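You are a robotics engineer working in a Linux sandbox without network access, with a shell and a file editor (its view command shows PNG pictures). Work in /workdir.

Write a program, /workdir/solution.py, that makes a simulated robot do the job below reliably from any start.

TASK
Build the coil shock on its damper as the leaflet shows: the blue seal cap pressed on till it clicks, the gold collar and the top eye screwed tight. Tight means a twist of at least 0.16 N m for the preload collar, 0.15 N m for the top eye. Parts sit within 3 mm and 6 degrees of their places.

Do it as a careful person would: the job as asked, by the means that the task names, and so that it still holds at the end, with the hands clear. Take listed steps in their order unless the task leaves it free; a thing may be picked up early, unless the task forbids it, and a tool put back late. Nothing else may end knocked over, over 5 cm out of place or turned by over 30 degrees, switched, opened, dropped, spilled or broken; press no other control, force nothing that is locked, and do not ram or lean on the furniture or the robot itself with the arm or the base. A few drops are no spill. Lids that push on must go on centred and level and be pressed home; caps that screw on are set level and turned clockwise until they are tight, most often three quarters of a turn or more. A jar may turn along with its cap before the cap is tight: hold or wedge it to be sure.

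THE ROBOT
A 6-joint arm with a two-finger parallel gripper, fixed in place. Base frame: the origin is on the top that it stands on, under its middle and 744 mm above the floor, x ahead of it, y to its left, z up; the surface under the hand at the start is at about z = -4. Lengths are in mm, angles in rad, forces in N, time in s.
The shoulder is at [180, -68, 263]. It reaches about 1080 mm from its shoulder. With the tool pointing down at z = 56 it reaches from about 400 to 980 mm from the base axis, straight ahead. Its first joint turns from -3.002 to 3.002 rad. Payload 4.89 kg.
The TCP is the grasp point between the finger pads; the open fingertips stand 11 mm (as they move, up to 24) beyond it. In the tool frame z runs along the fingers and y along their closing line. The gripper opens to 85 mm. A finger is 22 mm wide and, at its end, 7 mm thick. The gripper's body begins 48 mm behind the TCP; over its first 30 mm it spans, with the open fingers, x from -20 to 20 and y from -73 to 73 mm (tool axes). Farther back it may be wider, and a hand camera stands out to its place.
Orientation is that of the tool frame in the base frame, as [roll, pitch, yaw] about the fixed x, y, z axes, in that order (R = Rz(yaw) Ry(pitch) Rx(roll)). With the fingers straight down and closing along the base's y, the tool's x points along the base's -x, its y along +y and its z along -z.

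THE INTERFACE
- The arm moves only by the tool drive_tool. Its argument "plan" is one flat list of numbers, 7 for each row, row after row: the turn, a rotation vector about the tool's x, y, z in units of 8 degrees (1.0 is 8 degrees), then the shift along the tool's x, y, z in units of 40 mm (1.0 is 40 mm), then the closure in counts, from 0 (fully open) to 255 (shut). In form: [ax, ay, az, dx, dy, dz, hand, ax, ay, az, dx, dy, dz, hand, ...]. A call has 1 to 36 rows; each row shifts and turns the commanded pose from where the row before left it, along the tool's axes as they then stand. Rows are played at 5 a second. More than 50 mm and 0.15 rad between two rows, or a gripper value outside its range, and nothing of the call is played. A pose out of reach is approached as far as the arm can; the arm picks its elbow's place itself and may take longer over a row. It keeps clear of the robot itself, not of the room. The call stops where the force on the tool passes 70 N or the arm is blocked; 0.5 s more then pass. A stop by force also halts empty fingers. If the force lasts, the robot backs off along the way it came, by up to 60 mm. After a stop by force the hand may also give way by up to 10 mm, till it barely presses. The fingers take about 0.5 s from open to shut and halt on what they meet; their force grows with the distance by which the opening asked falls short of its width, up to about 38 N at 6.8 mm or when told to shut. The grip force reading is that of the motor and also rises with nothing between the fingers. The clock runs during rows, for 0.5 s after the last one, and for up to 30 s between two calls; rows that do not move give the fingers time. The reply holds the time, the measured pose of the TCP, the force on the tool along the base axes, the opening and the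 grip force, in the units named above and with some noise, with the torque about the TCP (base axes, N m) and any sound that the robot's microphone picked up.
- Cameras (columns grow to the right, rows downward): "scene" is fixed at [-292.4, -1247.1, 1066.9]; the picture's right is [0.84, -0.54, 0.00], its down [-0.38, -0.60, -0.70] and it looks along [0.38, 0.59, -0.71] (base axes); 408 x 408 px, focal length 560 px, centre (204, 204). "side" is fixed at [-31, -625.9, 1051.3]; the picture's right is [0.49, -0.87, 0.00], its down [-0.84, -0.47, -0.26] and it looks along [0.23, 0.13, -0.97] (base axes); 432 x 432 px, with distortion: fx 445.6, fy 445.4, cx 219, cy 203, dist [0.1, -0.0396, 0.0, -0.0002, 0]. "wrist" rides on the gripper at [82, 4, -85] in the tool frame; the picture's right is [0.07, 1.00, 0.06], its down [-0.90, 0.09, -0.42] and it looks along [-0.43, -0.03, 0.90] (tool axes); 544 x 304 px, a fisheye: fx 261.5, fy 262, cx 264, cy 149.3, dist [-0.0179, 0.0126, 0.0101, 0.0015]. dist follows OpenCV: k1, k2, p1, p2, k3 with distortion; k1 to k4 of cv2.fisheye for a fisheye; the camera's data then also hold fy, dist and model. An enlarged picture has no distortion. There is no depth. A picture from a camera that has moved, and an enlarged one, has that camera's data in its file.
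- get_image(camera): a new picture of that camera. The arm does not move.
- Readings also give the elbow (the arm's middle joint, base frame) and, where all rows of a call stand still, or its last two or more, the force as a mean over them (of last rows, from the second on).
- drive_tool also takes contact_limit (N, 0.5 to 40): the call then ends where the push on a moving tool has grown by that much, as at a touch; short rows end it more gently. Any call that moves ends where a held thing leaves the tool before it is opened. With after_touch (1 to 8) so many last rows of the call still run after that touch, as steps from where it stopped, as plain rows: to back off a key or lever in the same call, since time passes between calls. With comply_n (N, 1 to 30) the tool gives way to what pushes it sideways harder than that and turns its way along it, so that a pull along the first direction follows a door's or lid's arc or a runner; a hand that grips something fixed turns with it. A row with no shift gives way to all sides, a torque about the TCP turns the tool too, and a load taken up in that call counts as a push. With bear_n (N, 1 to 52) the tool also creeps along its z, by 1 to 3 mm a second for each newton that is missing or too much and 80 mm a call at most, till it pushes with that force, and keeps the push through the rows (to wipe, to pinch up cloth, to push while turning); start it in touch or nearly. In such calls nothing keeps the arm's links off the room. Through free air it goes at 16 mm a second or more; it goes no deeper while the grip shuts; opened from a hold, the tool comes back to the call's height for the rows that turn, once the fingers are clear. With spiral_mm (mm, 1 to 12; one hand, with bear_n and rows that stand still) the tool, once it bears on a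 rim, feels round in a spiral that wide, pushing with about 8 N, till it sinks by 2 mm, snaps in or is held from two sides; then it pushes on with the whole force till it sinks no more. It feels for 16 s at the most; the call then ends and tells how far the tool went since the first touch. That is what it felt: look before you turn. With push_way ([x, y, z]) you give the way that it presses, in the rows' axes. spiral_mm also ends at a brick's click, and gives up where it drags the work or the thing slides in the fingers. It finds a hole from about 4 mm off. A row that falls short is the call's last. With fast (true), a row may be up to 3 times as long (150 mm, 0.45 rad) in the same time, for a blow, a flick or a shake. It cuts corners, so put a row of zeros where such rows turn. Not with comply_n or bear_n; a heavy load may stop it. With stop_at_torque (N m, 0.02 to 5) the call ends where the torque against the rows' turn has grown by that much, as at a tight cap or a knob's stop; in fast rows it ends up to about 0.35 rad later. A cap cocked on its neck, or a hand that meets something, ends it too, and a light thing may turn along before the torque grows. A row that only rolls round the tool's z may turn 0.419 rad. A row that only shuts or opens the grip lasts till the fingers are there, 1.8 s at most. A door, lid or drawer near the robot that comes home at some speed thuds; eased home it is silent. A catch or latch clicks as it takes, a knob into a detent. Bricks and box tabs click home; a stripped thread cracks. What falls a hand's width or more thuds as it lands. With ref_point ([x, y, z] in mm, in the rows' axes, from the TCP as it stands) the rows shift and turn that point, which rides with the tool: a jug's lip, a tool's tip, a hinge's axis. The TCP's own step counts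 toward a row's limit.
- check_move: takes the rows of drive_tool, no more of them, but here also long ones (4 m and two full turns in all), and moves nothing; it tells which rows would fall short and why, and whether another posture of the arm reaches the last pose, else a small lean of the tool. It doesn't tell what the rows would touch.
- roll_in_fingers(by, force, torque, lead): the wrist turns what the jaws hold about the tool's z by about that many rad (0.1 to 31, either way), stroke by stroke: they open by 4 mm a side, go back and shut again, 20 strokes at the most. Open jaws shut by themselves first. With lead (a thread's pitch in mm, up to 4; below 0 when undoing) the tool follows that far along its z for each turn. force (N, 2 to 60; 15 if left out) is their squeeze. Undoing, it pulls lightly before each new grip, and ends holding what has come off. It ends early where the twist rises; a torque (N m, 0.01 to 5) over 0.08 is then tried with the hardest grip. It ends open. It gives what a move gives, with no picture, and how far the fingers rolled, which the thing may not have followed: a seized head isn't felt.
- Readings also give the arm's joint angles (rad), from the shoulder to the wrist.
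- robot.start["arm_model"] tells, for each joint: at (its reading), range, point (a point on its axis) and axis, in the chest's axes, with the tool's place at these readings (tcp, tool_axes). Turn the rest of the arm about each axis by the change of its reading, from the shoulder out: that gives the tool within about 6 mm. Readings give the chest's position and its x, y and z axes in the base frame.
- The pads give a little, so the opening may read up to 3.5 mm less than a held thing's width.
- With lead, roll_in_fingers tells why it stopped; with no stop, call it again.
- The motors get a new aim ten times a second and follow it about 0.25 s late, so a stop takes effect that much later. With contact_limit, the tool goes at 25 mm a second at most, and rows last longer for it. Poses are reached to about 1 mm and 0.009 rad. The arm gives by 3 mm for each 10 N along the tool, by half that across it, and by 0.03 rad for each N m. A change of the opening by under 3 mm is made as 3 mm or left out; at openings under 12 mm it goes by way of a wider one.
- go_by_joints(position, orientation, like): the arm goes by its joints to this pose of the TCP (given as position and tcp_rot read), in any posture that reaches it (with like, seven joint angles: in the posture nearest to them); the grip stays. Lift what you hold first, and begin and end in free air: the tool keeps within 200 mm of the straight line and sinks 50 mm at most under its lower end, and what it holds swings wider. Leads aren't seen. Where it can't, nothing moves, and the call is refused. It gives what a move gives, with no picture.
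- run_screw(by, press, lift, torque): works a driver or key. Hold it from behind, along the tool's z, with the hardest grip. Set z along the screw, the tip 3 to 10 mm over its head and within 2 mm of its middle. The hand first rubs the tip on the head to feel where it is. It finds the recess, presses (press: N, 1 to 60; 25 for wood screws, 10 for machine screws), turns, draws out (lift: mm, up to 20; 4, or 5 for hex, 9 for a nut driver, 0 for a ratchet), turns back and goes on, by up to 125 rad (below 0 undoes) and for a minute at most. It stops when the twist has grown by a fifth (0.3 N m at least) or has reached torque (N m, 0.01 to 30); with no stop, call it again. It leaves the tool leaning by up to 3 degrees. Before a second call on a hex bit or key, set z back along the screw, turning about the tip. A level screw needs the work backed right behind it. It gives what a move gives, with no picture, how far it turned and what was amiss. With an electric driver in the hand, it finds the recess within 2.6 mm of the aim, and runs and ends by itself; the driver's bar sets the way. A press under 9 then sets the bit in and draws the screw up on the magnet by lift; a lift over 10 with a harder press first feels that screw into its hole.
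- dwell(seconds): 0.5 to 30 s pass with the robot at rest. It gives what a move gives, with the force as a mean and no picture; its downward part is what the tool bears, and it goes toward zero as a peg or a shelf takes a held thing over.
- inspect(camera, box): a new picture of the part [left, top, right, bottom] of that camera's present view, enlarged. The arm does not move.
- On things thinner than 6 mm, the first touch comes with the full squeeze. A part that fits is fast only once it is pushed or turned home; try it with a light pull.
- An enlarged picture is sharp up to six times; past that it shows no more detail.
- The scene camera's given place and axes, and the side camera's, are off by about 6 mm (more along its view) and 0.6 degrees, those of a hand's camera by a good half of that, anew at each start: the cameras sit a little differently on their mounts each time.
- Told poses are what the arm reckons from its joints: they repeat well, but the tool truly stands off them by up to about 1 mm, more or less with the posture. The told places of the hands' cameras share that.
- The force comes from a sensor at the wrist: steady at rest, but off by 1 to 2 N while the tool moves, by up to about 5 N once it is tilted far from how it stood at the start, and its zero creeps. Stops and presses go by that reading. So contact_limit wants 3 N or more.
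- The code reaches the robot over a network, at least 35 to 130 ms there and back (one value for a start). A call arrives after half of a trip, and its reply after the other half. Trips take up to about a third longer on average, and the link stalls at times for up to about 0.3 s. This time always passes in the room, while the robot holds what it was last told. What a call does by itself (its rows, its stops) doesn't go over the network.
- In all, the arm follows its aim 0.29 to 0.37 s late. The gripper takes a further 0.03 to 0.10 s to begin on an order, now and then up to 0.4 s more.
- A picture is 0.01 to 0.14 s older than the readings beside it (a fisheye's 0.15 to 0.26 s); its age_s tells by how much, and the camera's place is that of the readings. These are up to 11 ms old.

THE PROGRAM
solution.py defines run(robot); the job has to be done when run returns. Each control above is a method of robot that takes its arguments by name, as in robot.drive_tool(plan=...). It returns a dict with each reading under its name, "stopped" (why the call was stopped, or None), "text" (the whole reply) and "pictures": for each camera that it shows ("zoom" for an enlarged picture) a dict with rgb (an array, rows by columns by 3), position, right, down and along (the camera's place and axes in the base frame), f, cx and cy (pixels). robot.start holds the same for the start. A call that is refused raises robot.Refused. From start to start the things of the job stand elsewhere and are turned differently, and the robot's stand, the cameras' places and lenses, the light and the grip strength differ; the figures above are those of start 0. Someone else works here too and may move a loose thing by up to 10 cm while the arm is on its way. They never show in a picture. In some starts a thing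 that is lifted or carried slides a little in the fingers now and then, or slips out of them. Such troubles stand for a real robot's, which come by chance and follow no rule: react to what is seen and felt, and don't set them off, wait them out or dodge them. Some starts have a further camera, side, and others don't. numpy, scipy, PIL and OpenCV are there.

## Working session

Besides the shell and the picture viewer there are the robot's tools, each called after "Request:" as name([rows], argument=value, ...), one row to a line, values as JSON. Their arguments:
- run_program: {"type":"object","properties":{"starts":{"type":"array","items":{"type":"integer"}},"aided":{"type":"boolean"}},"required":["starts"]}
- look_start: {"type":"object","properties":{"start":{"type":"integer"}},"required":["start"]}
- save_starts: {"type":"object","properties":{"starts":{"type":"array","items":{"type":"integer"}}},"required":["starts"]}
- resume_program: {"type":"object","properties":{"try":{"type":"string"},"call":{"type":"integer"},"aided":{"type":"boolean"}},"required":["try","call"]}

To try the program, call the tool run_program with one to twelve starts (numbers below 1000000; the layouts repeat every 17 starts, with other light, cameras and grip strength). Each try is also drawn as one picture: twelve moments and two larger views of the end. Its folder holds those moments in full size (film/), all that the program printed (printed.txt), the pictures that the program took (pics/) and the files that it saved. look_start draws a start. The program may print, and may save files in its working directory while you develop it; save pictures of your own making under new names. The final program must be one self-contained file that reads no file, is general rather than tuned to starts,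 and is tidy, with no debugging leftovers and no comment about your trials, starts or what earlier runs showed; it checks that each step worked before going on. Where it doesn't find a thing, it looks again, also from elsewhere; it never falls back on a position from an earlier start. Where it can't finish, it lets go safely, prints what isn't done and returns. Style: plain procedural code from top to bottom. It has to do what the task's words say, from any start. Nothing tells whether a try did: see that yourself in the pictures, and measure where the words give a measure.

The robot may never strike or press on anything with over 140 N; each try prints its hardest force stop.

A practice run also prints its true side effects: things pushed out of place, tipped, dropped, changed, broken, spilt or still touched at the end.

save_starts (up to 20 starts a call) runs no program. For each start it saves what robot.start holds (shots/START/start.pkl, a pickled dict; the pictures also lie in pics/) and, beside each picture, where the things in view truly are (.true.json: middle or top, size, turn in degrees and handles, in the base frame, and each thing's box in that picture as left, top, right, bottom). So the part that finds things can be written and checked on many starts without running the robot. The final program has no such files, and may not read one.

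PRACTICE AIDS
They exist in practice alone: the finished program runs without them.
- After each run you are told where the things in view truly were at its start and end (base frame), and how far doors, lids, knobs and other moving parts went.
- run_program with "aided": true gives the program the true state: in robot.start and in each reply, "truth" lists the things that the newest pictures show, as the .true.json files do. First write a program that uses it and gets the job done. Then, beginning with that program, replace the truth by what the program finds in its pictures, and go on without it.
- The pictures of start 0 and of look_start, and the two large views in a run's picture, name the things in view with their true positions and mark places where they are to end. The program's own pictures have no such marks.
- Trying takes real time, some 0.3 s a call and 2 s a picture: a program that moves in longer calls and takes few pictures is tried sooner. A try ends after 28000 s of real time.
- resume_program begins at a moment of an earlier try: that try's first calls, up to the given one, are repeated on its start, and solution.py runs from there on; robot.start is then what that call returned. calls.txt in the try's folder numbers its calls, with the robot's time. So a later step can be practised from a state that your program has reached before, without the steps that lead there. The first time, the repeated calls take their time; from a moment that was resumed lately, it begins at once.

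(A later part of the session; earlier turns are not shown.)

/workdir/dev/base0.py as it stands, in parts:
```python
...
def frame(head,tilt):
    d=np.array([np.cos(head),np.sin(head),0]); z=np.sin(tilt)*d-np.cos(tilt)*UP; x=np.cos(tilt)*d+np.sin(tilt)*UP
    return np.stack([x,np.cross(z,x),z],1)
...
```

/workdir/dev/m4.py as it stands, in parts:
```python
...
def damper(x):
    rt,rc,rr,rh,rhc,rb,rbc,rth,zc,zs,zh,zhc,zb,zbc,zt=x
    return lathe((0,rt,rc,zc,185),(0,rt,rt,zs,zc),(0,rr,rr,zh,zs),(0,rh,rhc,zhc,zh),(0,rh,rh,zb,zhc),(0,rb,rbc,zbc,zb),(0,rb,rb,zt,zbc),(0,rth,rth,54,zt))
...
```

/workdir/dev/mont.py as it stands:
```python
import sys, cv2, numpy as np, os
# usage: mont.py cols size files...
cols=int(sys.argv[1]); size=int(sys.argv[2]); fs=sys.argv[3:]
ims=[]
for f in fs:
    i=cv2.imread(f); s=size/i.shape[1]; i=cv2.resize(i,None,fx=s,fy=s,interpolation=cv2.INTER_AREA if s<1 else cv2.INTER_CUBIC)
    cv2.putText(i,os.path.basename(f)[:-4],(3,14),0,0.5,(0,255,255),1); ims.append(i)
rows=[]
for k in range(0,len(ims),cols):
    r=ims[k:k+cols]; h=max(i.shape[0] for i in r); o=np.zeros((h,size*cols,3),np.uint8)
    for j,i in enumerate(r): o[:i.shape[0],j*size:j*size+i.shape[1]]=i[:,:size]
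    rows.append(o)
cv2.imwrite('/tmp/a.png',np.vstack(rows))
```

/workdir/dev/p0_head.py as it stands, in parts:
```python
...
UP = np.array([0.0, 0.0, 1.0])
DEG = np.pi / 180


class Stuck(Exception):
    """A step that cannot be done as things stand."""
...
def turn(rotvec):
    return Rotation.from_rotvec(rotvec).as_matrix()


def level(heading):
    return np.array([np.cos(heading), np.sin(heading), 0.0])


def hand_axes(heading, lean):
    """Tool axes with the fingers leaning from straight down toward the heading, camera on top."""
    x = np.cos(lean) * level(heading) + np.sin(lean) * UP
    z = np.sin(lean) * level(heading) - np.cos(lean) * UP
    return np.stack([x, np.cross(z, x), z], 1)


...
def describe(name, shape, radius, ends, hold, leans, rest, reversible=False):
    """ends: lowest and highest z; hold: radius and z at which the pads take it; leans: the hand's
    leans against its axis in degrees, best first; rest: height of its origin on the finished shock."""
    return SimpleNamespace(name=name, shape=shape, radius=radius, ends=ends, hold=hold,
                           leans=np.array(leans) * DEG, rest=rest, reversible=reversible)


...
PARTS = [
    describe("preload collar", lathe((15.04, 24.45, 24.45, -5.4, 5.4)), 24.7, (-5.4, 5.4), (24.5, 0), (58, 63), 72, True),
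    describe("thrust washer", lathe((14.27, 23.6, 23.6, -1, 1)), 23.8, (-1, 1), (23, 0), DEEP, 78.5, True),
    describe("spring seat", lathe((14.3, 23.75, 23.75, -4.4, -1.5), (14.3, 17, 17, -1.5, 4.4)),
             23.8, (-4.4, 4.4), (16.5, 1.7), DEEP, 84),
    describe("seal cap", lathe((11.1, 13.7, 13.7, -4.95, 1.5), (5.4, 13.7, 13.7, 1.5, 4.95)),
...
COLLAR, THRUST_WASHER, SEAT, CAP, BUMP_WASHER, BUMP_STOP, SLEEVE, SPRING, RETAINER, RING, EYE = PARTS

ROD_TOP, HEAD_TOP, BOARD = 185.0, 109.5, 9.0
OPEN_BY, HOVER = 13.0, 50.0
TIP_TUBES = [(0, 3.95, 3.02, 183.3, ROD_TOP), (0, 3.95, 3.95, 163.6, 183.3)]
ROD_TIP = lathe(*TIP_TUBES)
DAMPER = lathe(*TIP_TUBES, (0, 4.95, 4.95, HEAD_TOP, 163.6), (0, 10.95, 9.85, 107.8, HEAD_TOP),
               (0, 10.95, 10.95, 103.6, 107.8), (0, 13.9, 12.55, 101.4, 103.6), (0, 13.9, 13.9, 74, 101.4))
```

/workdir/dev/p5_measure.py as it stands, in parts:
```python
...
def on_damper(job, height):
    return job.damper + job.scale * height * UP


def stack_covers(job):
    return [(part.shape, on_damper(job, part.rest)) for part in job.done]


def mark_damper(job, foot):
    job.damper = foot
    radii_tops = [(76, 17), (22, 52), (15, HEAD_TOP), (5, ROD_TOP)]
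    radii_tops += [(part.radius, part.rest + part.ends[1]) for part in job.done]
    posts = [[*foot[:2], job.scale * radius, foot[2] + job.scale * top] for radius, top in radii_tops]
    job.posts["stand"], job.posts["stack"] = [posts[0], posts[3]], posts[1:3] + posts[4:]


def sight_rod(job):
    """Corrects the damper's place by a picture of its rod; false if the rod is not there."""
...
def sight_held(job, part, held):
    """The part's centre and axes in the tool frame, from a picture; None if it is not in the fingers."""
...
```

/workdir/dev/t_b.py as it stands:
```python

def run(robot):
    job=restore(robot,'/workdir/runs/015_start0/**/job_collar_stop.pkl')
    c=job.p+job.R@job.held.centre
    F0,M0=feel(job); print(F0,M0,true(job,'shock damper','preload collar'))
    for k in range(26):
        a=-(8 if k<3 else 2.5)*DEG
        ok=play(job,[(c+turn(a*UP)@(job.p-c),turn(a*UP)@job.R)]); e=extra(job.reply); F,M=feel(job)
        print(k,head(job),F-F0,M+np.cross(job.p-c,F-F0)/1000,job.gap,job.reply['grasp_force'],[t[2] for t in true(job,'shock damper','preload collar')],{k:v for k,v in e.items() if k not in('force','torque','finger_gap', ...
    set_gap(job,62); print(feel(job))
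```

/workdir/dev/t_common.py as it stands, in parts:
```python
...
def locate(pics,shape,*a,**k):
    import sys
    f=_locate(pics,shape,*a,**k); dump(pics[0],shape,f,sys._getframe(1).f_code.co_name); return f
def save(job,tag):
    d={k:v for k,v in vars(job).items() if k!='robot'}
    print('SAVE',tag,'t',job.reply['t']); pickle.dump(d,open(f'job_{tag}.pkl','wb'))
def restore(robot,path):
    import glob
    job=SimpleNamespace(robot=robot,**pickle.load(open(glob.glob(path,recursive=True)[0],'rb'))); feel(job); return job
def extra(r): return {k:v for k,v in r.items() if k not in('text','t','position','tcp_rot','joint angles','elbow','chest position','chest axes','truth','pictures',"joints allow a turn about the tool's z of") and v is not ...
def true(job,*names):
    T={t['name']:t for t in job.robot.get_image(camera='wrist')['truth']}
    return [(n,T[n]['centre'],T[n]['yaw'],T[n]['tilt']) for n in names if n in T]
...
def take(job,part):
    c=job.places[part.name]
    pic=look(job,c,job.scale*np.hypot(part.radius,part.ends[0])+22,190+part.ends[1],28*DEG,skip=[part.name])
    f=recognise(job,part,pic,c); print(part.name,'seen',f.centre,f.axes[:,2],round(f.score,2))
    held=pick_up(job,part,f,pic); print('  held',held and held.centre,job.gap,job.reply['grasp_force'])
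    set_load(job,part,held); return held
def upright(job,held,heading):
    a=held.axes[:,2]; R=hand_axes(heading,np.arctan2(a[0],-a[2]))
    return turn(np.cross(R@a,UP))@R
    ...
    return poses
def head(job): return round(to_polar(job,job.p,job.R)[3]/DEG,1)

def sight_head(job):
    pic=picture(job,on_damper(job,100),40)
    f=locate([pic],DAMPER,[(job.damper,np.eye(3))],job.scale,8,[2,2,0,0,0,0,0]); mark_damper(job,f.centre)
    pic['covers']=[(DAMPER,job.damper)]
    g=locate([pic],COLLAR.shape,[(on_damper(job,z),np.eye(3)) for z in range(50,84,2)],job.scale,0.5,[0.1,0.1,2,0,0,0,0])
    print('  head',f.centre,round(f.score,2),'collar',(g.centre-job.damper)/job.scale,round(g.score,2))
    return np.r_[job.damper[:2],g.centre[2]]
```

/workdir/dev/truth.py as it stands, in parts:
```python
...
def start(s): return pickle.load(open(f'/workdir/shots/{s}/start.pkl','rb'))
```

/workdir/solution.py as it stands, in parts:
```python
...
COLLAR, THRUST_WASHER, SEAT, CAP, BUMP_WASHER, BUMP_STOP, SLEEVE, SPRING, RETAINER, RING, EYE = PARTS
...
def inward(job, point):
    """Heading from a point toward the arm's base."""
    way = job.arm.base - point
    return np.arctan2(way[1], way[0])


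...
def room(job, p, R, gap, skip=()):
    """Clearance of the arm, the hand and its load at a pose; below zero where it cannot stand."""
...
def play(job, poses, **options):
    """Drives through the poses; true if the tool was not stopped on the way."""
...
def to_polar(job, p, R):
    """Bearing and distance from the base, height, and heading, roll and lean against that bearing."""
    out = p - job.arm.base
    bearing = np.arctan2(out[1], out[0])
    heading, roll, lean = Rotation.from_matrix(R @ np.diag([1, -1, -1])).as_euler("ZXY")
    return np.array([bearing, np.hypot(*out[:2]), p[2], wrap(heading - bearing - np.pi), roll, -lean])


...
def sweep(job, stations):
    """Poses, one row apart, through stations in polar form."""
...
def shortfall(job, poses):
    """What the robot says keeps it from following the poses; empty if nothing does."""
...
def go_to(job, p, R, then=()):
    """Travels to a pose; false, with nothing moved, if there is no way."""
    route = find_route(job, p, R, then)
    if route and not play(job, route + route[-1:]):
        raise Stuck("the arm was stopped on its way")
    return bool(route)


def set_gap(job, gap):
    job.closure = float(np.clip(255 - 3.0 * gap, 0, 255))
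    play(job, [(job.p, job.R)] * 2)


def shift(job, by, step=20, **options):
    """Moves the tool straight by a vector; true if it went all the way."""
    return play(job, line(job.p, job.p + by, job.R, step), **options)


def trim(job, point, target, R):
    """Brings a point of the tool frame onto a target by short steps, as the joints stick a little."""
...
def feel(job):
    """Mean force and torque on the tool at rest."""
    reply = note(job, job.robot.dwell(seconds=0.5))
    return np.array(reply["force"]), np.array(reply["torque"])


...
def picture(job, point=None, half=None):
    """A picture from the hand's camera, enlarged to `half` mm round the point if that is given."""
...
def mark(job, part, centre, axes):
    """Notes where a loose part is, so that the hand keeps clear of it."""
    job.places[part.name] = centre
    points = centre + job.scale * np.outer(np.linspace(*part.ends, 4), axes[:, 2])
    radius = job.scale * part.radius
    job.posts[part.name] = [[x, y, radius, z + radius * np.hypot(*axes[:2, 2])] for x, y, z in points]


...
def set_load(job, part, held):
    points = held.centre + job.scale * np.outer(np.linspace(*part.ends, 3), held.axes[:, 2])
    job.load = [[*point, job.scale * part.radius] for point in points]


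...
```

```bash
cd /workdir
cat > dev/p7_build.py <<'EOF'


# ---------------------------------------------------------------- building

def upright(held, heading):
    """Tool axes that hold a part's axis upright."""
    axis = held.axes[:, 2]
    R = hand_axes(heading, np.arctan2(axis[0], -axis[2]))
    return turn(np.cross(R @ axis, UP)) @ R


def hand_heading(job):
    return np.arctan2(job.R[0, 1], -job.R[1, 1])


def height_of(job, point):
    """Nominal height on the damper of a point of the tool frame."""
    return (job.p + job.R @ point - job.damper)[2] / job.scale


def lower_end(job, part, held):
    return held.centre + job.scale * part.ends[0] * held.axes[:, 2]


def carry_to_rod(job, part, held):
    """Brings a held part upright to just short of the rod's tip, on a side from which it can be lowered."""
    for heading in inward(job, job.damper) + np.array([0, 30, -30, 60, -60, 90, -90, 120, -120]) * DEG:
        R = upright(held, heading)
        end = on_damper(job, part.rest) - R @ held.centre
        job.load = []
        free = room(job, end, R, job.gap + OPEN_BY, ["stack", "rod"]) > 8
        set_load(job, part, held)
        beside = on_damper(job, ROD_TOP) + 14 * UP - (job.scale * part.radius + 18) * level(heading)
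        if free and go_to(job, beside - R @ lower_end(job, part, held), R, [(end, R)]):
            return
    raise Stuck(f"there is no way to the damper with the {part.name}")


def lower_onto_rod(job, part, held):
    """Threads a held part onto the rod and lowers it till it touches; gives the height that it has reached."""
    R, end = upright(held, hand_heading(job)), lower_end(job, part, held)
    trim(job, end, on_damper(job, ROD_TOP) + 8 * UP, R)
    for ledge in part.ledges:
        if not shift(job, (ledge + 3 - height_of(job, end)) * job.scale * UP, 4, contact_limit=5):
            break
        trim(job, end, on_damper(job, ledge + 2), R)
    else:
        if shift(job, (part.rest + 11 - height_of(job, held.centre)) * job.scale * UP, 4, contact_limit=5):
            shift(job, -14 * UP, 1.5, contact_limit=5)
    return height_of(job, held.centre)


def let_go(job):
    """Opens the fingers and draws the hand back from the damper."""
    job.load = []
    set_gap(job, job.gap + OPEN_BY)
    shift(job, 10 * UP - 70 * job.R[:, 2])


def swing(job, angle, pitch=0.0):
    """Poses that turn the hand round the damper's axis by an angle, or by as much of it as there is room for."""
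    poses = []
    for a in np.linspace(0, angle, int(abs(angle) / 0.1) + 2)[1:]:
        spin = turn(a * UP)
        pose = job.damper + spin @ (job.p - job.damper) + pitch * a / (2 * np.pi) * UP, spin @ job.R
        if room(job, *pose, job.gap, ["stack", "rod"]) < 6:
            break
        poses.append(pose)
    while poses and shortfall(job, poses):
        del poses[-2:]
    return poses
EOF
python3 - <<'EOF'
s=open('dev/p5_measure.py').read()
s=s.replace('''job.posts["stand"], job.posts["stack"] = [posts[0], posts[3]], posts[1:3] + posts[4:]''','''job.posts.update(stand=posts[:1], rod=posts[1:2], stack=posts[2:])''')
s=s.replace("[(76, 17), (22, 52), (15, HEAD_TOP), (5, ROD_TOP)]","[(76, 17), (5, ROD_TOP), (22, 52), (15, HEAD_TOP)]")
open('dev/p5_measure.py','w').write(s)
s=open('dev/p0_head.py').read()
s=s.replace("leans=np.array(leans) * DEG, rest=rest, reversible=reversible)","leans=np.array(leans) * DEG, rest=rest, reversible=reversible,\n                           ledges=[z for z in (ROD_TOP, HEAD_TOP) if z > rest + ends[0] + 2])")
s=s.replace('''ROD_TOP, HEAD_TOP, BOARD = 185.0, 109.5, 9.0
OPEN_BY, HOVER = 13.0, 50.0
''','')
s=s.replace('''DEG = np.pi / 180
''','''DEG = np.pi / 180
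ROD_TOP, HEAD_TOP, BOARD = 185.0, 109.5, 9.0
OPEN_BY, HOVER = 13.0, 50.0
''')
s=s.replace("(58, 63), 72,","(58, 63), 72.7,").replace("DEEP, 78.5","DEEP, 79.1").replace("DEEP, 84)","DEEP, 84.5)")
open('dev/p0_head.py','w').write(s)
s=open('dev/t_common.py').read()
s=s[:s.index('def upright')]+'''def head(job): return round(to_polar(job,job.p,job.R)[3]/DEG,1)
def sight_seated(job,part):
    pic=picture(job,on_damper(job,part.rest),job.scale*np.hypot(part.radius,part.ends[0])+12)
    pic['covers']=[(DAMPER,job.damper)]+stack_covers(job)
    g=locate([pic],part.shape,[(on_damper(job,part.rest+z),job.R@job.held.axes) for z in range(-8,12,1)],job.scale,1,[0.1,0.1,2,0.03,0.03,0.03,0])
    print('  seated',part.name,(g.centre-job.damper)/job.scale,g.axes[:,2],round(g.score,2))
def place(job,part):
    held=take(job,part); carry_to_rod(job,part,held)
    h2=sight_held(job,part,held); print('  in hand',h2.centre,h2.centre-held.centre,Rotation.from_matrix(h2.axes@held.axes.T).as_rotvec()/DEG,round(h2.score,2),'lean',to_polar(job,job.p,job.R)[5]/DEG)
    job.held=held=h2; print('  rod',sight_rod(job),job.damper)
    F0,M0=feel(job)
    z=lower_onto_rod(job,part,held); e=extra(job.reply); F,M=feel(job)
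    print('  landed',round(z,2),'rest',part.rest,job.p+job.R@held.centre-job.damper,F-F0,e.get('sound'),true(job,'shock damper',part.name))
    save(job,part.name.replace(' ','_'))
    return held
'''
open('dev/t_common.py','w').write(s)
open('dev/t_b.py','w').write('''
def run(robot):
    job=restore(robot,'/workdir/runs/015_start0/**/job_collar_end.pkl')
    job.done=[COLLAR]; mark_damper(job,job.damper); let_go(job)
    for part in (THRUST_WASHER,SEAT,CAP):
        place(job,part); set_gap(job,job.gap+OPEN_BY); sight_seated(job,part); let_go(job); job.done.append(part); mark_damper(job,job.damper)
        print(true(job,'shock damper',part.name))
''')
EOF
cat dev/p[0-9]_*.py dev/t_common.py dev/t_b.py > solution.py
```

```text
(no output)
```

Request:
resume_program(try="015_start0", call=162, aided=true)

```text
start 0: the program ran to its end; ended at 424 s after 123 calls; force stops 0; side effects: none; picture: runs/017_start0/film.png
truly, at the start (base frame, mm): shock damper middle [215.0, -451.0, 89.0], turned 175.0 degrees; thrust washer middle [354.0, -357.0, 17.0], turned -104.0 degrees; spring seat middle [311.0, -749.0, 17.0], turned -48.0 degrees; bump washer middle [145.0, -740.0, 17.0], turned 99.0 degrees; bump stop middle [396.0, -422.0, 9.0], turned 38.0 degrees; dust sleeve middle [303.0, -620.0, 36.0], turned 52.0 degrees; coil spring middle [292.0, -231.0, 45.0], turned -177.0 degrees; spring retainer middle [300.0, -347.0, 9.0], turned -177.0 degrees; rebound ring middle [219.0, -275.0, 9.0], turned -123.0 degrees; preload collar middle [248.0, -620.0, 10.0], turned 1.0 degrees; seal cap middle [109.0, -730.0, 10.0], turned -2.0 degrees; top eye middle [166.0, -622.0, 14.0], turned 29.0 degrees
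truly, at the end (base frame, mm): shock damper middle [214.0, -446.0, 89.0], turned 171.0 degrees; thrust washer middle [215.0, -446.0, 76.0], turned -143.0 degrees; spring seat middle [214.0, -447.0, 81.0], turned 6.0 degrees; bump washer middle [145.0, -740.0, 17.0], turned 99.0 degrees; bump stop middle [396.0, -422.0, 9.0], turned 38.0 degrees; dust sleeve middle [303.0, -620.0, 36.0], turned 52.0 degrees; coil spring middle [292.0, -231.0, 45.0], turned -177.0 degrees; spring retainer middle [300.0, -347.0, 9.0], turned -177.0 degrees; rebound ring middle [219.0, -275.0, 9.0], turned -123.0 degrees; preload collar middle [214.0, -446.0, 69.0], turned -147.0 degrees; seal cap middle [214.0, -446.0, 106.0], turned -61.0 degrees; top eye middle [165.0, -622.0, 14.0], turned 29.0 degrees; spring board middle [281.0, -298.0, 8.0], turned -98.0 degrees; collar board middle [233.0, -697.0, 8.0], turned -93.0 degrees; shock leaflet middle [567.0, -488.0, 129.0], turned -102.0 degrees
thrust washer seen [ 353.17 -357.66   15.72] [0.02 0.02 1.  ] 0.74
  held [-8.38 -0.   19.14] 45.1 36.8
  in hand [-7.6   0.45 17.18] [ 0.78  0.45 -1.95] [1.39 0.6  1.15] 0.65 lean 39.7672455505999
  rod True [ 213.74 -446.53   -3.34]
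  landed 104.84 rest 79.1 [  0.36  -0.15 104.74] [0.8 0.1 0.1] None [('shock damper', [214.0, -446.0, 89.0], 171.0, 0), ('thrust washer', [214.0, -447.0, 100.0], -142.0, 4)]
SAVE thrust_washer t 326.5
  seated thrust washer [ 0.16  0.58 76.9 ] [0.02 0.01 1.  ] 0.94
[('shock damper', [214.0, -446.0, 89.0], 171.0, 0), ('thrust washer', [215.0, -446.0, 76.0], -143.0, 0)]
spring seat seen [ 310.07 -749.41   16.39] [0. 0. 1.] 0.87
  held [-10.42  -0.    23.29] 33.3 30.0
  in hand [-10.77  -0.26  23.85] [-0.35 -0.26  0.56] [-0.05  0.91 -0.04] 0.78 lean 40.11941865095012
  rod True [ 213.54 -446.59   -3.34]
  landed 84.12 rest 84.5 [-0.05 -0.16 84.22] [0.1 0.6 0.5] None [('shock damper', [214.0, -446.0, 89.0], 171.0, 0), ('spring seat', [214.0, -446.0, 81.0], 7.0, 0)]
SAVE spring_seat t 381.4
  seated spring seat [ 0.44 -1.11 77.27] [0.05 0.02 1.  ] 0.68
[('shock damper', [214.0, -446.0, 89.0], 171.0, 0), ('spring seat', [214.0, -447.0, 81.0], 6.0, 0)]
seal cap seen [ 107.98 -729.27    8.97] [-0.01 -0.01  1.  ] 0.86
  held [-7.83 -0.   20.15] 28.1 33.6
  in hand [-8.07  0.05 20.06] [-0.24  0.05 -0.08] [-1.45  1.47 -1.18] 0.86 lean 39.590682272294075
  rod True [ 213.69 -446.56   -3.34]
  landed 163.0 rest 108.5 [ -0.12   0.26 163.31] [-0.2  0.2 -0.4] None [('shock damper', [214.0, -446.0, 89.0], 171.0, 0), ('seal cap', [214.0, -446.0, 160.0], -52.0, 6)]
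SAVE seal_cap t 418.9
  seated seal cap [ -0.21   0.45 106.88] [ 0.04 -0.    1.  ] 0.85
[('shock damper', [214.0, -446.0, 89.0], 171.0, 0), ('seal cap', [214.0, -446.0, 106.0], -61.0, 0)]
```

```bash
cd /workdir && cat runs/017_start0/printed.txt; ls runs/017_start0; python3 dev/mont.py 5 330 runs/017_start0/fit*.jpg
```

```text
thrust washer seen [ 353.17 -357.66   15.72] [0.02 0.02 1.  ] 0.74
  held [-8.38 -0.   19.14] 45.1 36.8
  in hand [-7.6   0.45 17.18] [ 0.78  0.45 -1.95] [1.39 0.6  1.15] 0.65 lean 39.7672455505999
  rod True [ 213.74 -446.53   -3.34]
  landed 104.84 rest 79.1 [  0.36  -0.15 104.74] [0.8 0.1 0.1] None [('shock damper', [214.0, -446.0, 89.0], 171.0, 0), ('thrust washer', [214.0, -447.0, 100.0], -142.0, 4)]
SAVE thrust_washer t 326.5
  seated thrust washer [ 0.16  0.58 76.9 ] [0.02 0.01 1.  ] 0.94
[('shock damper', [214.0, -446.0, 89.0], 171.0, 0), ('thrust washer', [215.0, -446.0, 76.0], -143.0, 0)]
spring seat seen [ 310.07 -749.41   16.39] [0. 0. 1.] 0.87
  held [-10.42  -0.    23.29] 33.3 30.0
  in hand [-10.77  -0.26  23.85] [-0.35 -0.26  0.56] [-0.05  0.91 -0.04] 0.78 lean 40.11941865095012
  rod True [ 213.54 -446.59   -3.34]
  landed 84.12 rest 84.5 [-0.05 -0.16 84.22] [0.1 0.6 0.5] None [('shock damper', [214.0, -446.0, 89.0], 171.0, 0), ('spring seat', [214.0, -446.0, 81.0], 7.0, 0)]
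SAVE spring_seat t 381.4
  seated spring seat [ 0.44 -1.11 77.27] [0.05 0.02 1.  ] 0.68
[('shock damper', [214.0, -446.0, 89.0], 171.0, 0), ('spring seat', [214.0, -447.0, 81.0], 6.0, 0)]
seal cap seen [ 107.98 -729.27    8.97] [-0.01 -0.01  1.  ] 0.86
  held [-7.83 -0.   20.15] 28.1 33.6
  in hand [-8.07  0.05 20.06] [-0.24  0.05 -0.08] [-1.45  1.47 -1.18] 0.86 lean 39.590682272294075
  rod True [ 213.69 -446.56   -3.34]
  landed 163.0 rest 108.5 [ -0.12   0.26 163.31] [-0.2  0.2 -0.4] None [('shock damper', [214.0, -446.0, 89.0], 171.0, 0), ('seal cap', [214.0, -446.0, 160.0], -52.0, 6)]
SAVE seal_cap t 418.9
  seated seal cap [ -0.21   0.45 106.88] [ 0.04 -0.    1.  ] 0.85
[('shock damper', [214.0, -446.0, 89.0], 171.0, 0), ('seal cap', [214.0, -446.0, 106.0], -61.0, 0)]
calls.txt
film
film.png
fit001_recognise_0.74.jpg
fit002_pick_up_0.63.jpg
fit003_sight_held_0.65.jpg
fit004_sight_rod_0.78.jpg
fit005_sight_seated_0.94.jpg
fit006_recognise_0.87.jpg
fit007_pick_up_0.84.jpg
fit008_sight_held_0.78.jpg
fit009_sight_rod_0.75.jpg
fit010_sight_seated_0.68.jpg
fit011_recognise_0.86.jpg
fit012_pick_up_0.84.jpg
fit013_sight_held_0.86.jpg
fit014_sight_rod_0.77.jpg
fit015_sight_seated_0.85.jpg
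job_seal_cap.pkl
job_spring_seat.pkl
job_thrust_washer.pkl
pics
printed.txt
solution.py
```

View /tmp/a.png

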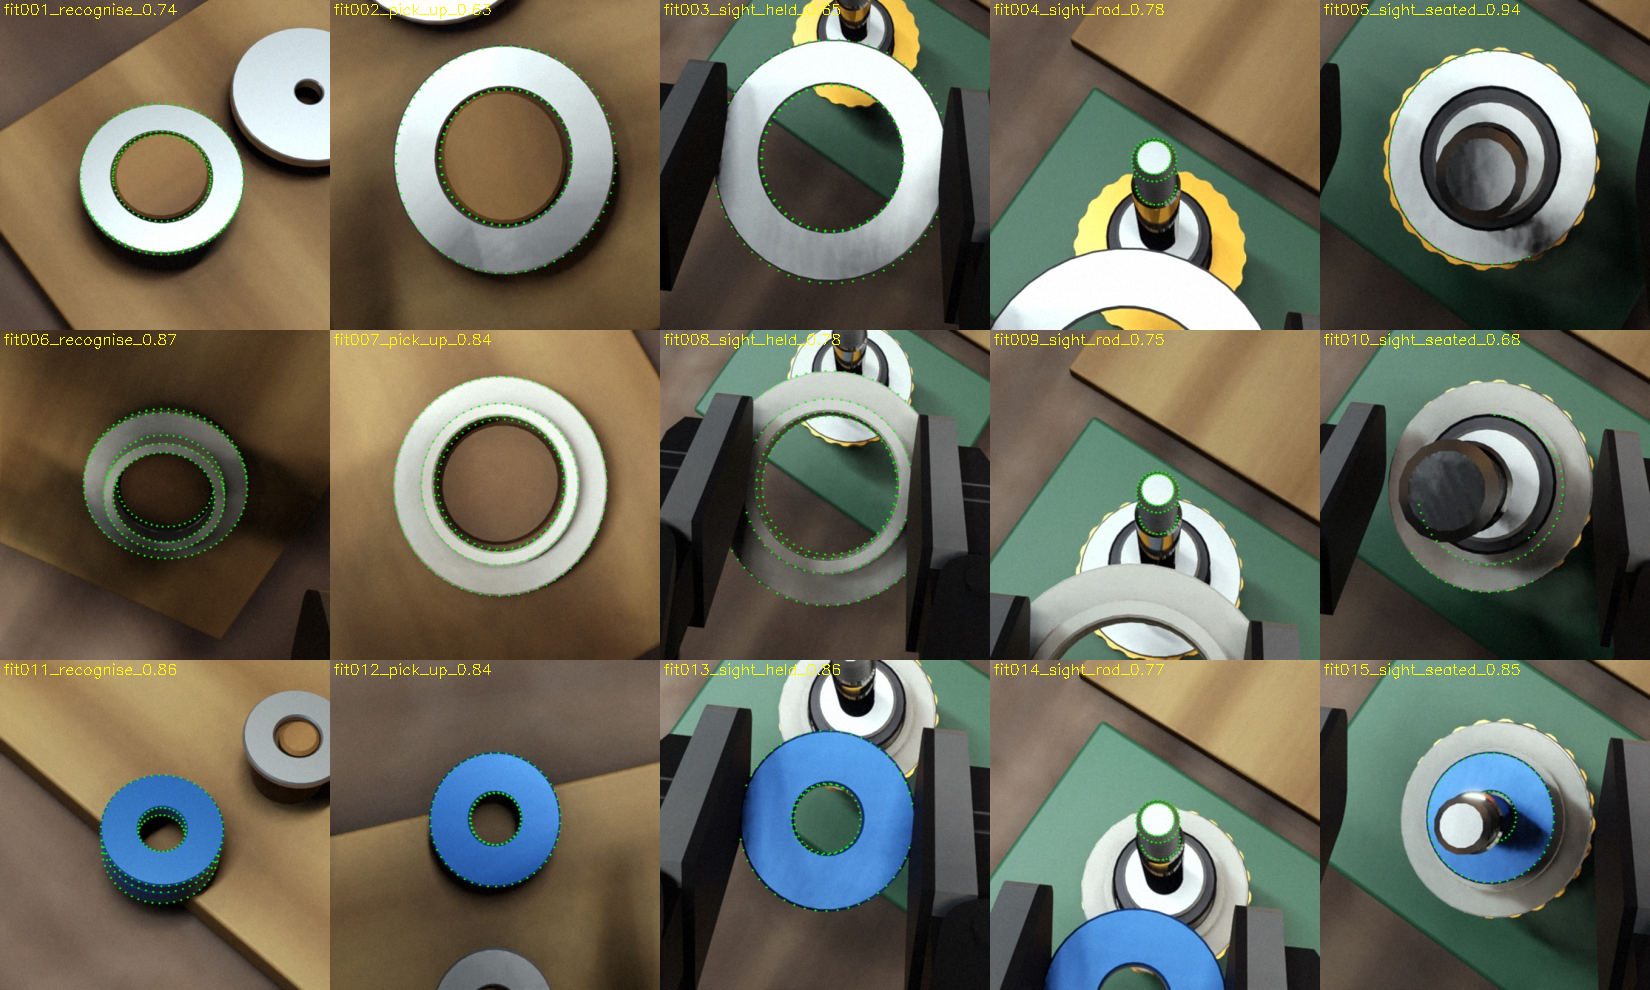

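```bash
cd /workdir && grep -n "dwell" runs/017_start0/calls.txt | tail -7; cat > dev/t_b.py <<'EOF'
def run(robot):
    part=THRUST_WASHER if robot.start['t']<330 else CAP
    job=restore(robot,'/workdir/runs/017_start0/**/job_%s.pkl'%part.name.replace(' ','_'))
    held=job.held; R=upright(held,hand_heading(job)); z=104.6 if part is THRUST_WASHER else 162.1
    def w(): return job.p+job.R@held.centre-job.damper
    def ex(): return {k:v for k,v in extra(job.reply).items() if k not in('finger_gap','grasp_force','stopped')}
    trim(job,held.centre,on_damper(job,200),R); trim(job,held.centre,on_damper(job,193),R)
    shift(job,(z+4-w()[2])*UP,3,contact_limit=5)
    for off in ([0,0,0],[0.9,0,0],[-0.9,0,0],[0,0.9,0],[0,-0.9,0]):
        trim(job,held.centre,on_damper(job,z+2.5)+off,R); print(off,'at',w(),feel(job))
        ok=shift(job,-6*UP,0.5,contact_limit=3); print('  ',ok,w(),ex(),true(job,part.name))
        if not ok:
            t=job.reply['t']
            play(job,[(job.p,job.R)]*2,bear_n=4,spiral_mm=2,push_way=(-UP@job.R).tolist()); print('   spiral',round(job.reply['t']-t,1),w(),ex(),true(job,part.name,'shock damper'))
        shift(job,(z+4-w()[2])*UP,4,contact_limit=8)
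EOF
cat dev/p[0-9]_*.py dev/t_common.py dev/t_b.py > solution.py
```

```text
163:163 272.6 s dwell
194:194 310.0 s dwell
205:205 326.5 s dwell
232:232 355.4 s dwell
249:249 381.4 s dwell
275:275 412.9 s dwell
279:279 418.9 s dwell
```

Request:
resume_program(try="017_start0", call=194, aided=true)

```text
start 0: the program ran to its end; ended at 409 s after 56 calls; force stops 0; side effects: sh collar is still touched; sh thrust is still touched; picture: runs/018_start0/film.png
truly, at the start (base frame, mm): shock damper middle [215.0, -451.0, 89.0], turned 175.0 degrees; thrust washer middle [354.0, -357.0, 17.0], turned -104.0 degrees; spring seat middle [311.0, -749.0, 17.0], turned -48.0 degrees; bump washer middle [145.0, -740.0, 17.0], turned 99.0 degrees; bump stop middle [396.0, -422.0, 9.0], turned 38.0 degrees; dust sleeve middle [303.0, -620.0, 36.0], turned 52.0 degrees; coil spring middle [292.0, -231.0, 45.0], turned -177.0 degrees; spring retainer middle [300.0, -347.0, 9.0], turned -177.0 degrees; rebound ring middle [219.0, -275.0, 9.0], turned -123.0 degrees; preload collar middle [248.0, -620.0, 10.0], turned 1.0 degrees; seal cap middle [109.0, -730.0, 10.0], turned -2.0 degrees; top eye middle [166.0, -622.0, 14.0], turned 29.0 degrees
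truly, at the end (base frame, mm): shock damper middle [213.0, -446.0, 89.0], turned 171.0 degrees; thrust washer middle [213.0, -446.0, 78.0], turned -143.0 degrees; spring seat middle [311.0, -749.0, 17.0], turned -48.0 degrees; bump washer middle [145.0, -740.0, 17.0], turned 99.0 degrees; bump stop middle [396.0, -422.0, 9.0], turned 38.0 degrees; dust sleeve middle [303.0, -620.0, 36.0], turned 52.0 degrees; coil spring middle [292.0, -231.0, 45.0], turned -177.0 degrees; spring retainer middle [300.0, -347.0, 9.0], turned -177.0 degrees; rebound ring middle [219.0, -275.0, 9.0], turned -123.0 degrees; preload collar middle [213.0, -446.0, 69.0], turned -147.0 degrees; seal cap middle [109.0, -730.0, 10.0], turned -2.0 degrees; top eye middle [165.0, -622.0, 14.0], turned 29.0 degrees; spring board middle [281.0, -298.0, 8.0], turned -98.0 degrees; collar board middle [233.0, -697.0, 8.0], turned -93.0 degrees; shock leaflet middle [567.0, -488.0, 129.0], turned -102.0 degrees
s on the row's line, as far along as the tool got"} [('thrust washer', [214.0, -447.0, 100.0], -142.0, 3)]
   spiral 21.6 [-0.9   0.61 82.34] {'force': [0.2, -1.6, 4.0], 'mean force': [-0.02, -2.45, 3.27], 'torque': [0.18, 0.06, -0.25], 'the tool went since the first touch': [-1.0, 1.0, -0.4]} [('thrust washer', [213.0, -446.0, 77.0], -141.0, 3), ('shock damper', [213.0, -446.0, 89.0], 171.0, 0)]
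[0.9, 0, 0] at [  1.18   0.2  106.96] (array([-0.6, -2.3,  0.9]), array([ 0.2 , -0.04, -0.19]))
   False [  1.15   0.19 106.85] {'force': [-0.9, -2.2, 0.8], 'torque': [0.21, -0.04, -0.2], 'stopped in row 3': "the force on the tool changed by as much as was asked; the commanded pose now lies on the row's line, as far along as the tool got"} [('thrust washer', [215.0, -446.0, 102.0], -142.0, 4)]
   spiral 7.0 [ 0.42  0.39 83.66] {'force': [0.0, -1.9, 2.3], 'mean force': [-0.45, -1.87, 2.11], 'torque': [0.13, 0.07, -0.11], 'the tool went since the first touch': [-0.5, 0.4, -23.4], 'stopped in row 2': 'it sank and bears again, or is held from two sides; the commanded pose is now the measured one'} [('thrust washer', [214.0, -446.0, 78.0], -143.0, 3), ('shock damper', [213.0, -446.0, 89.0], 171.0, 0)]
[-0.9, 0, 0] at [ -0.19   0.12 107.04] (array([-0.7, -2.7,  0.3]), array([ 0.23, -0.05, -0.19]))
   True [ -0.79   0.52 101.44] {'force': [-0.2, -2.4, 1.0], 'torque': [0.14, 0.0, -0.13]} [('thrust washer', [213.0, -446.0, 96.0], -142.0, 3)]
[0, 0.9, 0] at [  0.41   0.92 107.24] (array([-0.5, -2.3,  0.2]), array([ 0.19, -0.02, -0.16]))
   True [ -0.49   1.42 100.74] {'force': [-0.6, -2.0, 0.5], 'torque': [0.12, -0.03, -0.16]} [('thrust washer', [213.0, -445.0, 96.0], -142.0, 3)]
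[0, -0.9, 0] at [ -0.29  -0.58 106.94] (array([ 0. , -1.9,  0.2]), array([ 0.15,  0.04, -0.1 ]))
   False [ -0.69  -0.28 105.74] {'force': [-0.4, -1.6, 0.5], 'torque': [0.21, 0.05, -0.11], 'stopped in row 7': "the force on the tool changed by as much as was asked; the commanded pose now lies on the row's line, as far along as the tool got"} [('thrust washer', [213.0, -447.0, 100.0], -142.0, 3)]
   spiral 6.5 [-0.98  0.63 82.74] {'force': [-0.4, -2.0, 1.5], 'mean force': [-0.23, -1.68, 2.03], 'torque': [0.1, 0.07, -0.13], 'the tool went since the first touch': [-0.3, 0.6, -22.2], 'stopped in row 2': 'it sank and bears again, or is held from two sides; the commanded pose is now the measured one'} [('thrust washer', [213.0, -446.0, 78.0], -143.0, 3), ('shock damper', [213.0, -446.0, 89.0], 171.0, 0)]
```

Request:
resume_program(try="017_start0", call=275, aided=true)

```text
start 0: the program ran to its end; ended at 496 s after 46 calls; force stops 0; side effects: sh wiper is still touched; picture: runs/019_start0/film.png
truly, at the start (base frame, mm): shock damper middle [215.0, -451.0, 89.0], turned 175.0 degrees; thrust washer middle [354.0, -357.0, 17.0], turned -104.0 degrees; spring seat middle [311.0, -749.0, 17.0], turned -48.0 degrees; bump washer middle [145.0, -740.0, 17.0], turned 99.0 degrees; bump stop middle [396.0, -422.0, 9.0], turned 38.0 degrees; dust sleeve middle [303.0, -620.0, 36.0], turned 52.0 degrees; coil spring middle [292.0, -231.0, 45.0], turned -177.0 degrees; spring retainer middle [300.0, -347.0, 9.0], turned -177.0 degrees; rebound ring middle [219.0, -275.0, 9.0], turned -123.0 degrees; preload collar middle [248.0, -620.0, 10.0], turned 1.0 degrees; seal cap middle [109.0, -730.0, 10.0], turned -2.0 degrees; top eye middle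 [166.0, -622.0, 14.0], turned 29.0 degrees
truly, at the end (base frame, mm): shock damper middle [214.0, -446.0, 89.0], turned 171.0 degrees; spring seat middle [214.0, -447.0, 81.0], turned 6.0 degrees; bump washer middle [145.0, -740.0, 17.0], turned 99.0 degrees; bump stop middle [396.0, -422.0, 9.0], turned 38.0 degrees; dust sleeve middle [303.0, -620.0, 36.0], turned 52.0 degrees; coil spring middle [292.0, -231.0, 45.0], turned -177.0 degrees; spring retainer middle [300.0, -347.0, 9.0], turned -177.0 degrees; rebound ring middle [219.0, -275.0, 9.0], turned -123.0 degrees; preload collar middle [214.0, -446.0, 69.0], turned -147.0 degrees; seal cap middle [214.0, -446.0, 163.0], turned -52.0 degrees; top eye middle [165.0, -622.0, 14.0], turned 29.0 degrees; spring board middle [281.0, -298.0, 8.0], turned -98.0 degrees; collar board middle [233.0, -697.0, 8.0], turned -93.0 degrees; shock leaflet middle [567.0, -488.0, 129.0], turned -102.0 degrees
01   0.16 164.81] (array([-0.4, -2. ,  0.7]), array([ 0.12, -0.01, -0.14]))
   True [  0.11   0.16 158.81] {'force': [-0.1, -2.5, 0.2], 'torque': [0.17, 0.02, -0.12]} [('seal cap', [214.0, -446.0, 155.0], -52.0, 7)]
[0.9, 0, 0] at [  1.21  -0.34 164.61] (array([-0.4, -2.2,  0.5]), array([ 0.16, -0.02, -0.15]))
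   True [  0.31   0.16 158.51] {'force': [-0.6, -2.4, 0.6], 'torque': [0.16, -0.02, -0.15]} [('seal cap', [214.0, -446.0, 155.0], -52.0, 7)]
[-0.9, 0, 0] at [ -1.09  -0.04 165.01] (array([-0.3, -1.9,  0.2]), array([ 0.15,  0.01, -0.14]))
   False [ -0.99  -0.34 163.81] {'force': [-0.4, -2.4, 1.1], 'torque': [0.2, 0.0, -0.15], 'stopped in row 5': "the force on the tool changed by as much as was asked; the commanded pose now lies on the row's line, as far along as the tool got"} [('seal cap', [213.0, -447.0, 160.0], -52.0, 7)]
   spiral 10.6 [  0.51   0.06 117.61] {'force': [0.1, -2.5, 0.6], 'mean force': [0.03, -2.48, 1.53], 'torque': [0.21, 0.03, -0.11], 'the tool went since the first touch': [1.5, 0.1, -46.2]} [('seal cap', [214.0, -447.0, 114.0], -52.0, 7), ('shock damper', [214.0, -446.0, 89.0], 171.0, 0)]
[0, 0.9, 0] at [  0.11   1.06 164.11] (array([ 0. , -2.1,  0.5]), array([ 0.16,  0.02, -0.12]))
   False [  0.31   0.56 162.61] {'force': [0.0, -2.7, 0.6], 'torque': [0.13, -0.04, -0.16], 'stopped in row 8': "the force on the tool changed by as much as was asked; the commanded pose now lies on the row's line, as far along as the tool got"} [('seal cap', [214.0, -446.0, 159.0], -52.0, 7)]
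   spiral 8.7 [  0.11   0.06 118.01] {'force': [-0.1, -2.3, 0.5], 'mean force': [-0.28, -2.65, 1.21], 'torque': [0.18, 0.02, -0.13], 'the tool went since the first touch': [0.0, -0.5, -44.7]} [('seal cap', [214.0, -446.0, 114.0], -52.0, 7), ('shock damper', [214.0, -446.0, 89.0], 171.0, 0)]
[0, -0.9, 0] at [  0.41  -1.54 164.31] (array([-0.2, -2. ,  0.8]), array([ 0.11,  0.  , -0.13]))
   False [  0.41  -1.54 164.01] {'force': [-0.5, -1.6, 1.2], 'torque': [0.13, -0.03, -0.15], 'stopped in row 5': "the force on the tool changed by as much as was asked; the commanded pose now lies on the row's line, as far along as the tool got"} [('seal cap', [214.0, -448.0, 160.0], -52.0, 6)]
   spiral 10.6 [  0.51   0.06 120.41] {'force': [-0.4, -2.6, 0.3], 'mean force': [-0.31, -2.01, 1.57], 'torque': [0.23, 0.0, -0.15], 'the tool went since the first touch': [0.2, 1.3, -43.6]} [('seal cap', [214.0, -447.0, 117.0], -52.0, 6), ('shock damper', [214.0, -446.0, 89.0], 171.0, 0)]
```

```bash
cd /workdir && cat runs/018_start0/printed.txt | cut -c1-420 | head -9; echo; cat runs/019_start0/printed.txt | cut -c1-420 | head -9
```

```text
[0, 0, 0] at [ -0.12  -0.24 106.65] (array([-0.4, -2.7,  0.4]), array([ 0.21, -0.01, -0.16]))
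   False [ -0.22  -0.14 105.15] {'force': [0.4, -1.9, 1.4], 'torque': [0.09, 0.03, -0.1], 'stopped in row 6': "the force on the tool changed by as much as was asked; the commanded pose now lies on the row's line, as far along as the tool got"} [('thrust washer', [214.0, -447.0, 100.0], -142.0, 3)]
   spiral 21.6 [-0.9   0.61 82.34] {'force': [0.2, -1.6, 4.0], 'mean force': [-0.02, -2.45, 3.27], 'torque': [0.18, 0.06, -0.25], 'the tool went since the first touch': [-1.0, 1.0, -0.4]} [('thrust washer', [213.0, -446.0, 77.0], -141.0, 3), ('shock damper', [213.0, -446.0, 89.0], 171.0, 0)]
[0.9, 0, 0] at [  1.18   0.2  106.96] (array([-0.6, -2.3,  0.9]), array([ 0.2 , -0.04, -0.19]))
   False [  1.15   0.19 106.85] {'force': [-0.9, -2.2, 0.8], 'torque': [0.21, -0.04, -0.2], 'stopped in row 3': "the force on the tool changed by as much as was asked; the commanded pose now lies on the row's line, as far along as the tool got"} [('thrust washer', [215.0, -446.0, 102.0], -142.0, 4)]
   spiral 7.0 [ 0.42  0.39 83.66] {'force': [0.0, -1.9, 2.3], 'mean force': [-0.45, -1.87, 2.11], 'torque': [0.13, 0.07, -0.11], 'the tool went since the first touch': [-0.5, 0.4, -23.4], 'stopped in row 2': 'it sank and bears again, or is held from two sides; the commanded pose is now the measured one'} [('thrust washer', [214.0, -446.0, 78.0], -143.0, 3), ('shock damper', [213.0, -446.0, 89.0], 171.0, 0)]
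[-0.9, 0, 0] at [ -0.19   0.12 107.04] (array([-0.7, -2.7,  0.3]), array([ 0.23, -0.05, -0.19]))
   True [ -0.79   0.52 101.44] {'force': [-0.2, -2.4, 1.0], 'torque': [0.14, 0.0, -0.13]} [('thrust washer', [213.0, -446.0, 96.0], -142.0, 3)]
[0, 0.9, 0] at [  0.41   0.92 107.24] (array([-0.5, -2.3,  0.2]), array([ 0.19, -0.02, -0.16]))

[0, 0, 0] at [  0.01   0.16 164.81] (array([-0.4, -2. ,  0.7]), array([ 0.12, -0.01, -0.14]))
   True [  0.11   0.16 158.81] {'force': [-0.1, -2.5, 0.2], 'torque': [0.17, 0.02, -0.12]} [('seal cap', [214.0, -446.0, 155.0], -52.0, 7)]
[0.9, 0, 0] at [  1.21  -0.34 164.61] (array([-0.4, -2.2,  0.5]), array([ 0.16, -0.02, -0.15]))
   True [  0.31   0.16 158.51] {'force': [-0.6, -2.4, 0.6], 'torque': [0.16, -0.02, -0.15]} [('seal cap', [214.0, -446.0, 155.0], -52.0, 7)]
[-0.9, 0, 0] at [ -1.09  -0.04 165.01] (array([-0.3, -1.9,  0.2]), array([ 0.15,  0.01, -0.14]))
   False [ -0.99  -0.34 163.81] {'force': [-0.4, -2.4, 1.1], 'torque': [0.2, 0.0, -0.15], 'stopped in row 5': "the force on the tool changed by as much as was asked; the commanded pose now lies on the row's line, as far along as the tool got"} [('seal cap', [213.0, -447.0, 160.0], -52.0, 7)]
   spiral 10.6 [  0.51   0.06 117.61] {'force': [0.1, -2.5, 0.6], 'mean force': [0.03, -2.48, 1.53], 'torque': [0.21, 0.03, -0.11], 'the tool went since the first touch': [1.5, 0.1, -46.2]} [('seal cap', [214.0, -447.0, 114.0], -52.0, 7), ('shock damper', [214.0, -446.0, 89.0], 171.0, 0)]
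[0, 0.9, 0] at [  0.11   1.06 164.11] (array([ 0. , -2.1,  0.5]), array([ 0.16,  0.02, -0.12]))
   False [  0.31   0.56 162.61] {'force': [0.0, -2.7, 0.6], 'torque': [0.13, -0.04, -0.16], 'stopped in row 8': "the force on the tool changed by as much as was asked; the commanded pose now lies on the row's line, as far along as the tool got"} [('seal cap', [214.0, -446.0, 159.0], -52.0, 7)]
```

```bash
cd /workdir && sed -n 250,276p runs/017_start0/calls.txt | tr '\n' ';'; cat > dev/t_b.py <<'EOF'
_set_gap=set_gap
_shift=shift
def run(robot):
    global set_gap, shift
    job=restore(robot,'/workdir/runs/017_start0/**/job_spring_seat.pkl')
    job.done.append(SEAT); job.load=[]; mark_damper(job,job.damper)
    def set_gap(job,g):
        _set_gap(job,g); print('     gap',round(g,1),job.gap,job.p,job.reply['force'],true(job,part.name))
    def shift(job,by,*a,**k):
        r=_shift(job,by,*a,**k); print('     shift',by,job.p,job.reply['force'],true(job,part.name)); return r
    for part,leans in ((CAP,(40,55)),(RING,(40,55,20))):
      for lean in leans:
        part.leans=np.array([lean])*DEG
        held=take(job,part)
        h2=sight_held(job,part,held); print('  in hand',h2.centre-held.centre,Rotation.from_matrix(h2.axes@held.axes.T).as_rotvec()/DEG,round(h2.score,2))
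        _shift(job,-48*UP,5,contact_limit=4); _set_gap(job,job.gap+13); _shift(job,50*UP); job.load=[]; mark(job,part,job.places[part.name],np.eye(3))
EOF
cat dev/p[0-9]_*.py dev/t_common.py dev/t_b.py > solution.py
```

```text
250 381.5 s get_image;251 382.8 s drive_tool;252 382.9 s inspect;253 384.5 s drive_tool;254 386.0 s drive_tool;255 386.1 s get_image;256 386.1 s check_move;257 389.5 s drive_tool;258 389.5 s inspect;259 390.0 s check_move;260 390.1 s check_move;261 397.0 s drive_tool;262 397.1 s inspect;263 398.6 s drive_tool;264 399.7 s drive_tool;265 402.2 s drive_tool;266 403.4 s drive_tool;267 404.7 s drive_tool;268 406.0 s drive_tool;269 407.3 s drive_tool;270 408.5 s drive_tool;271 408.5 s check_move;272 411.4 s drive_tool;273 411.5 s inspect;274 411.7 s inspect;275 412.9 s dwell;276 414.2 s drive_tool;
```

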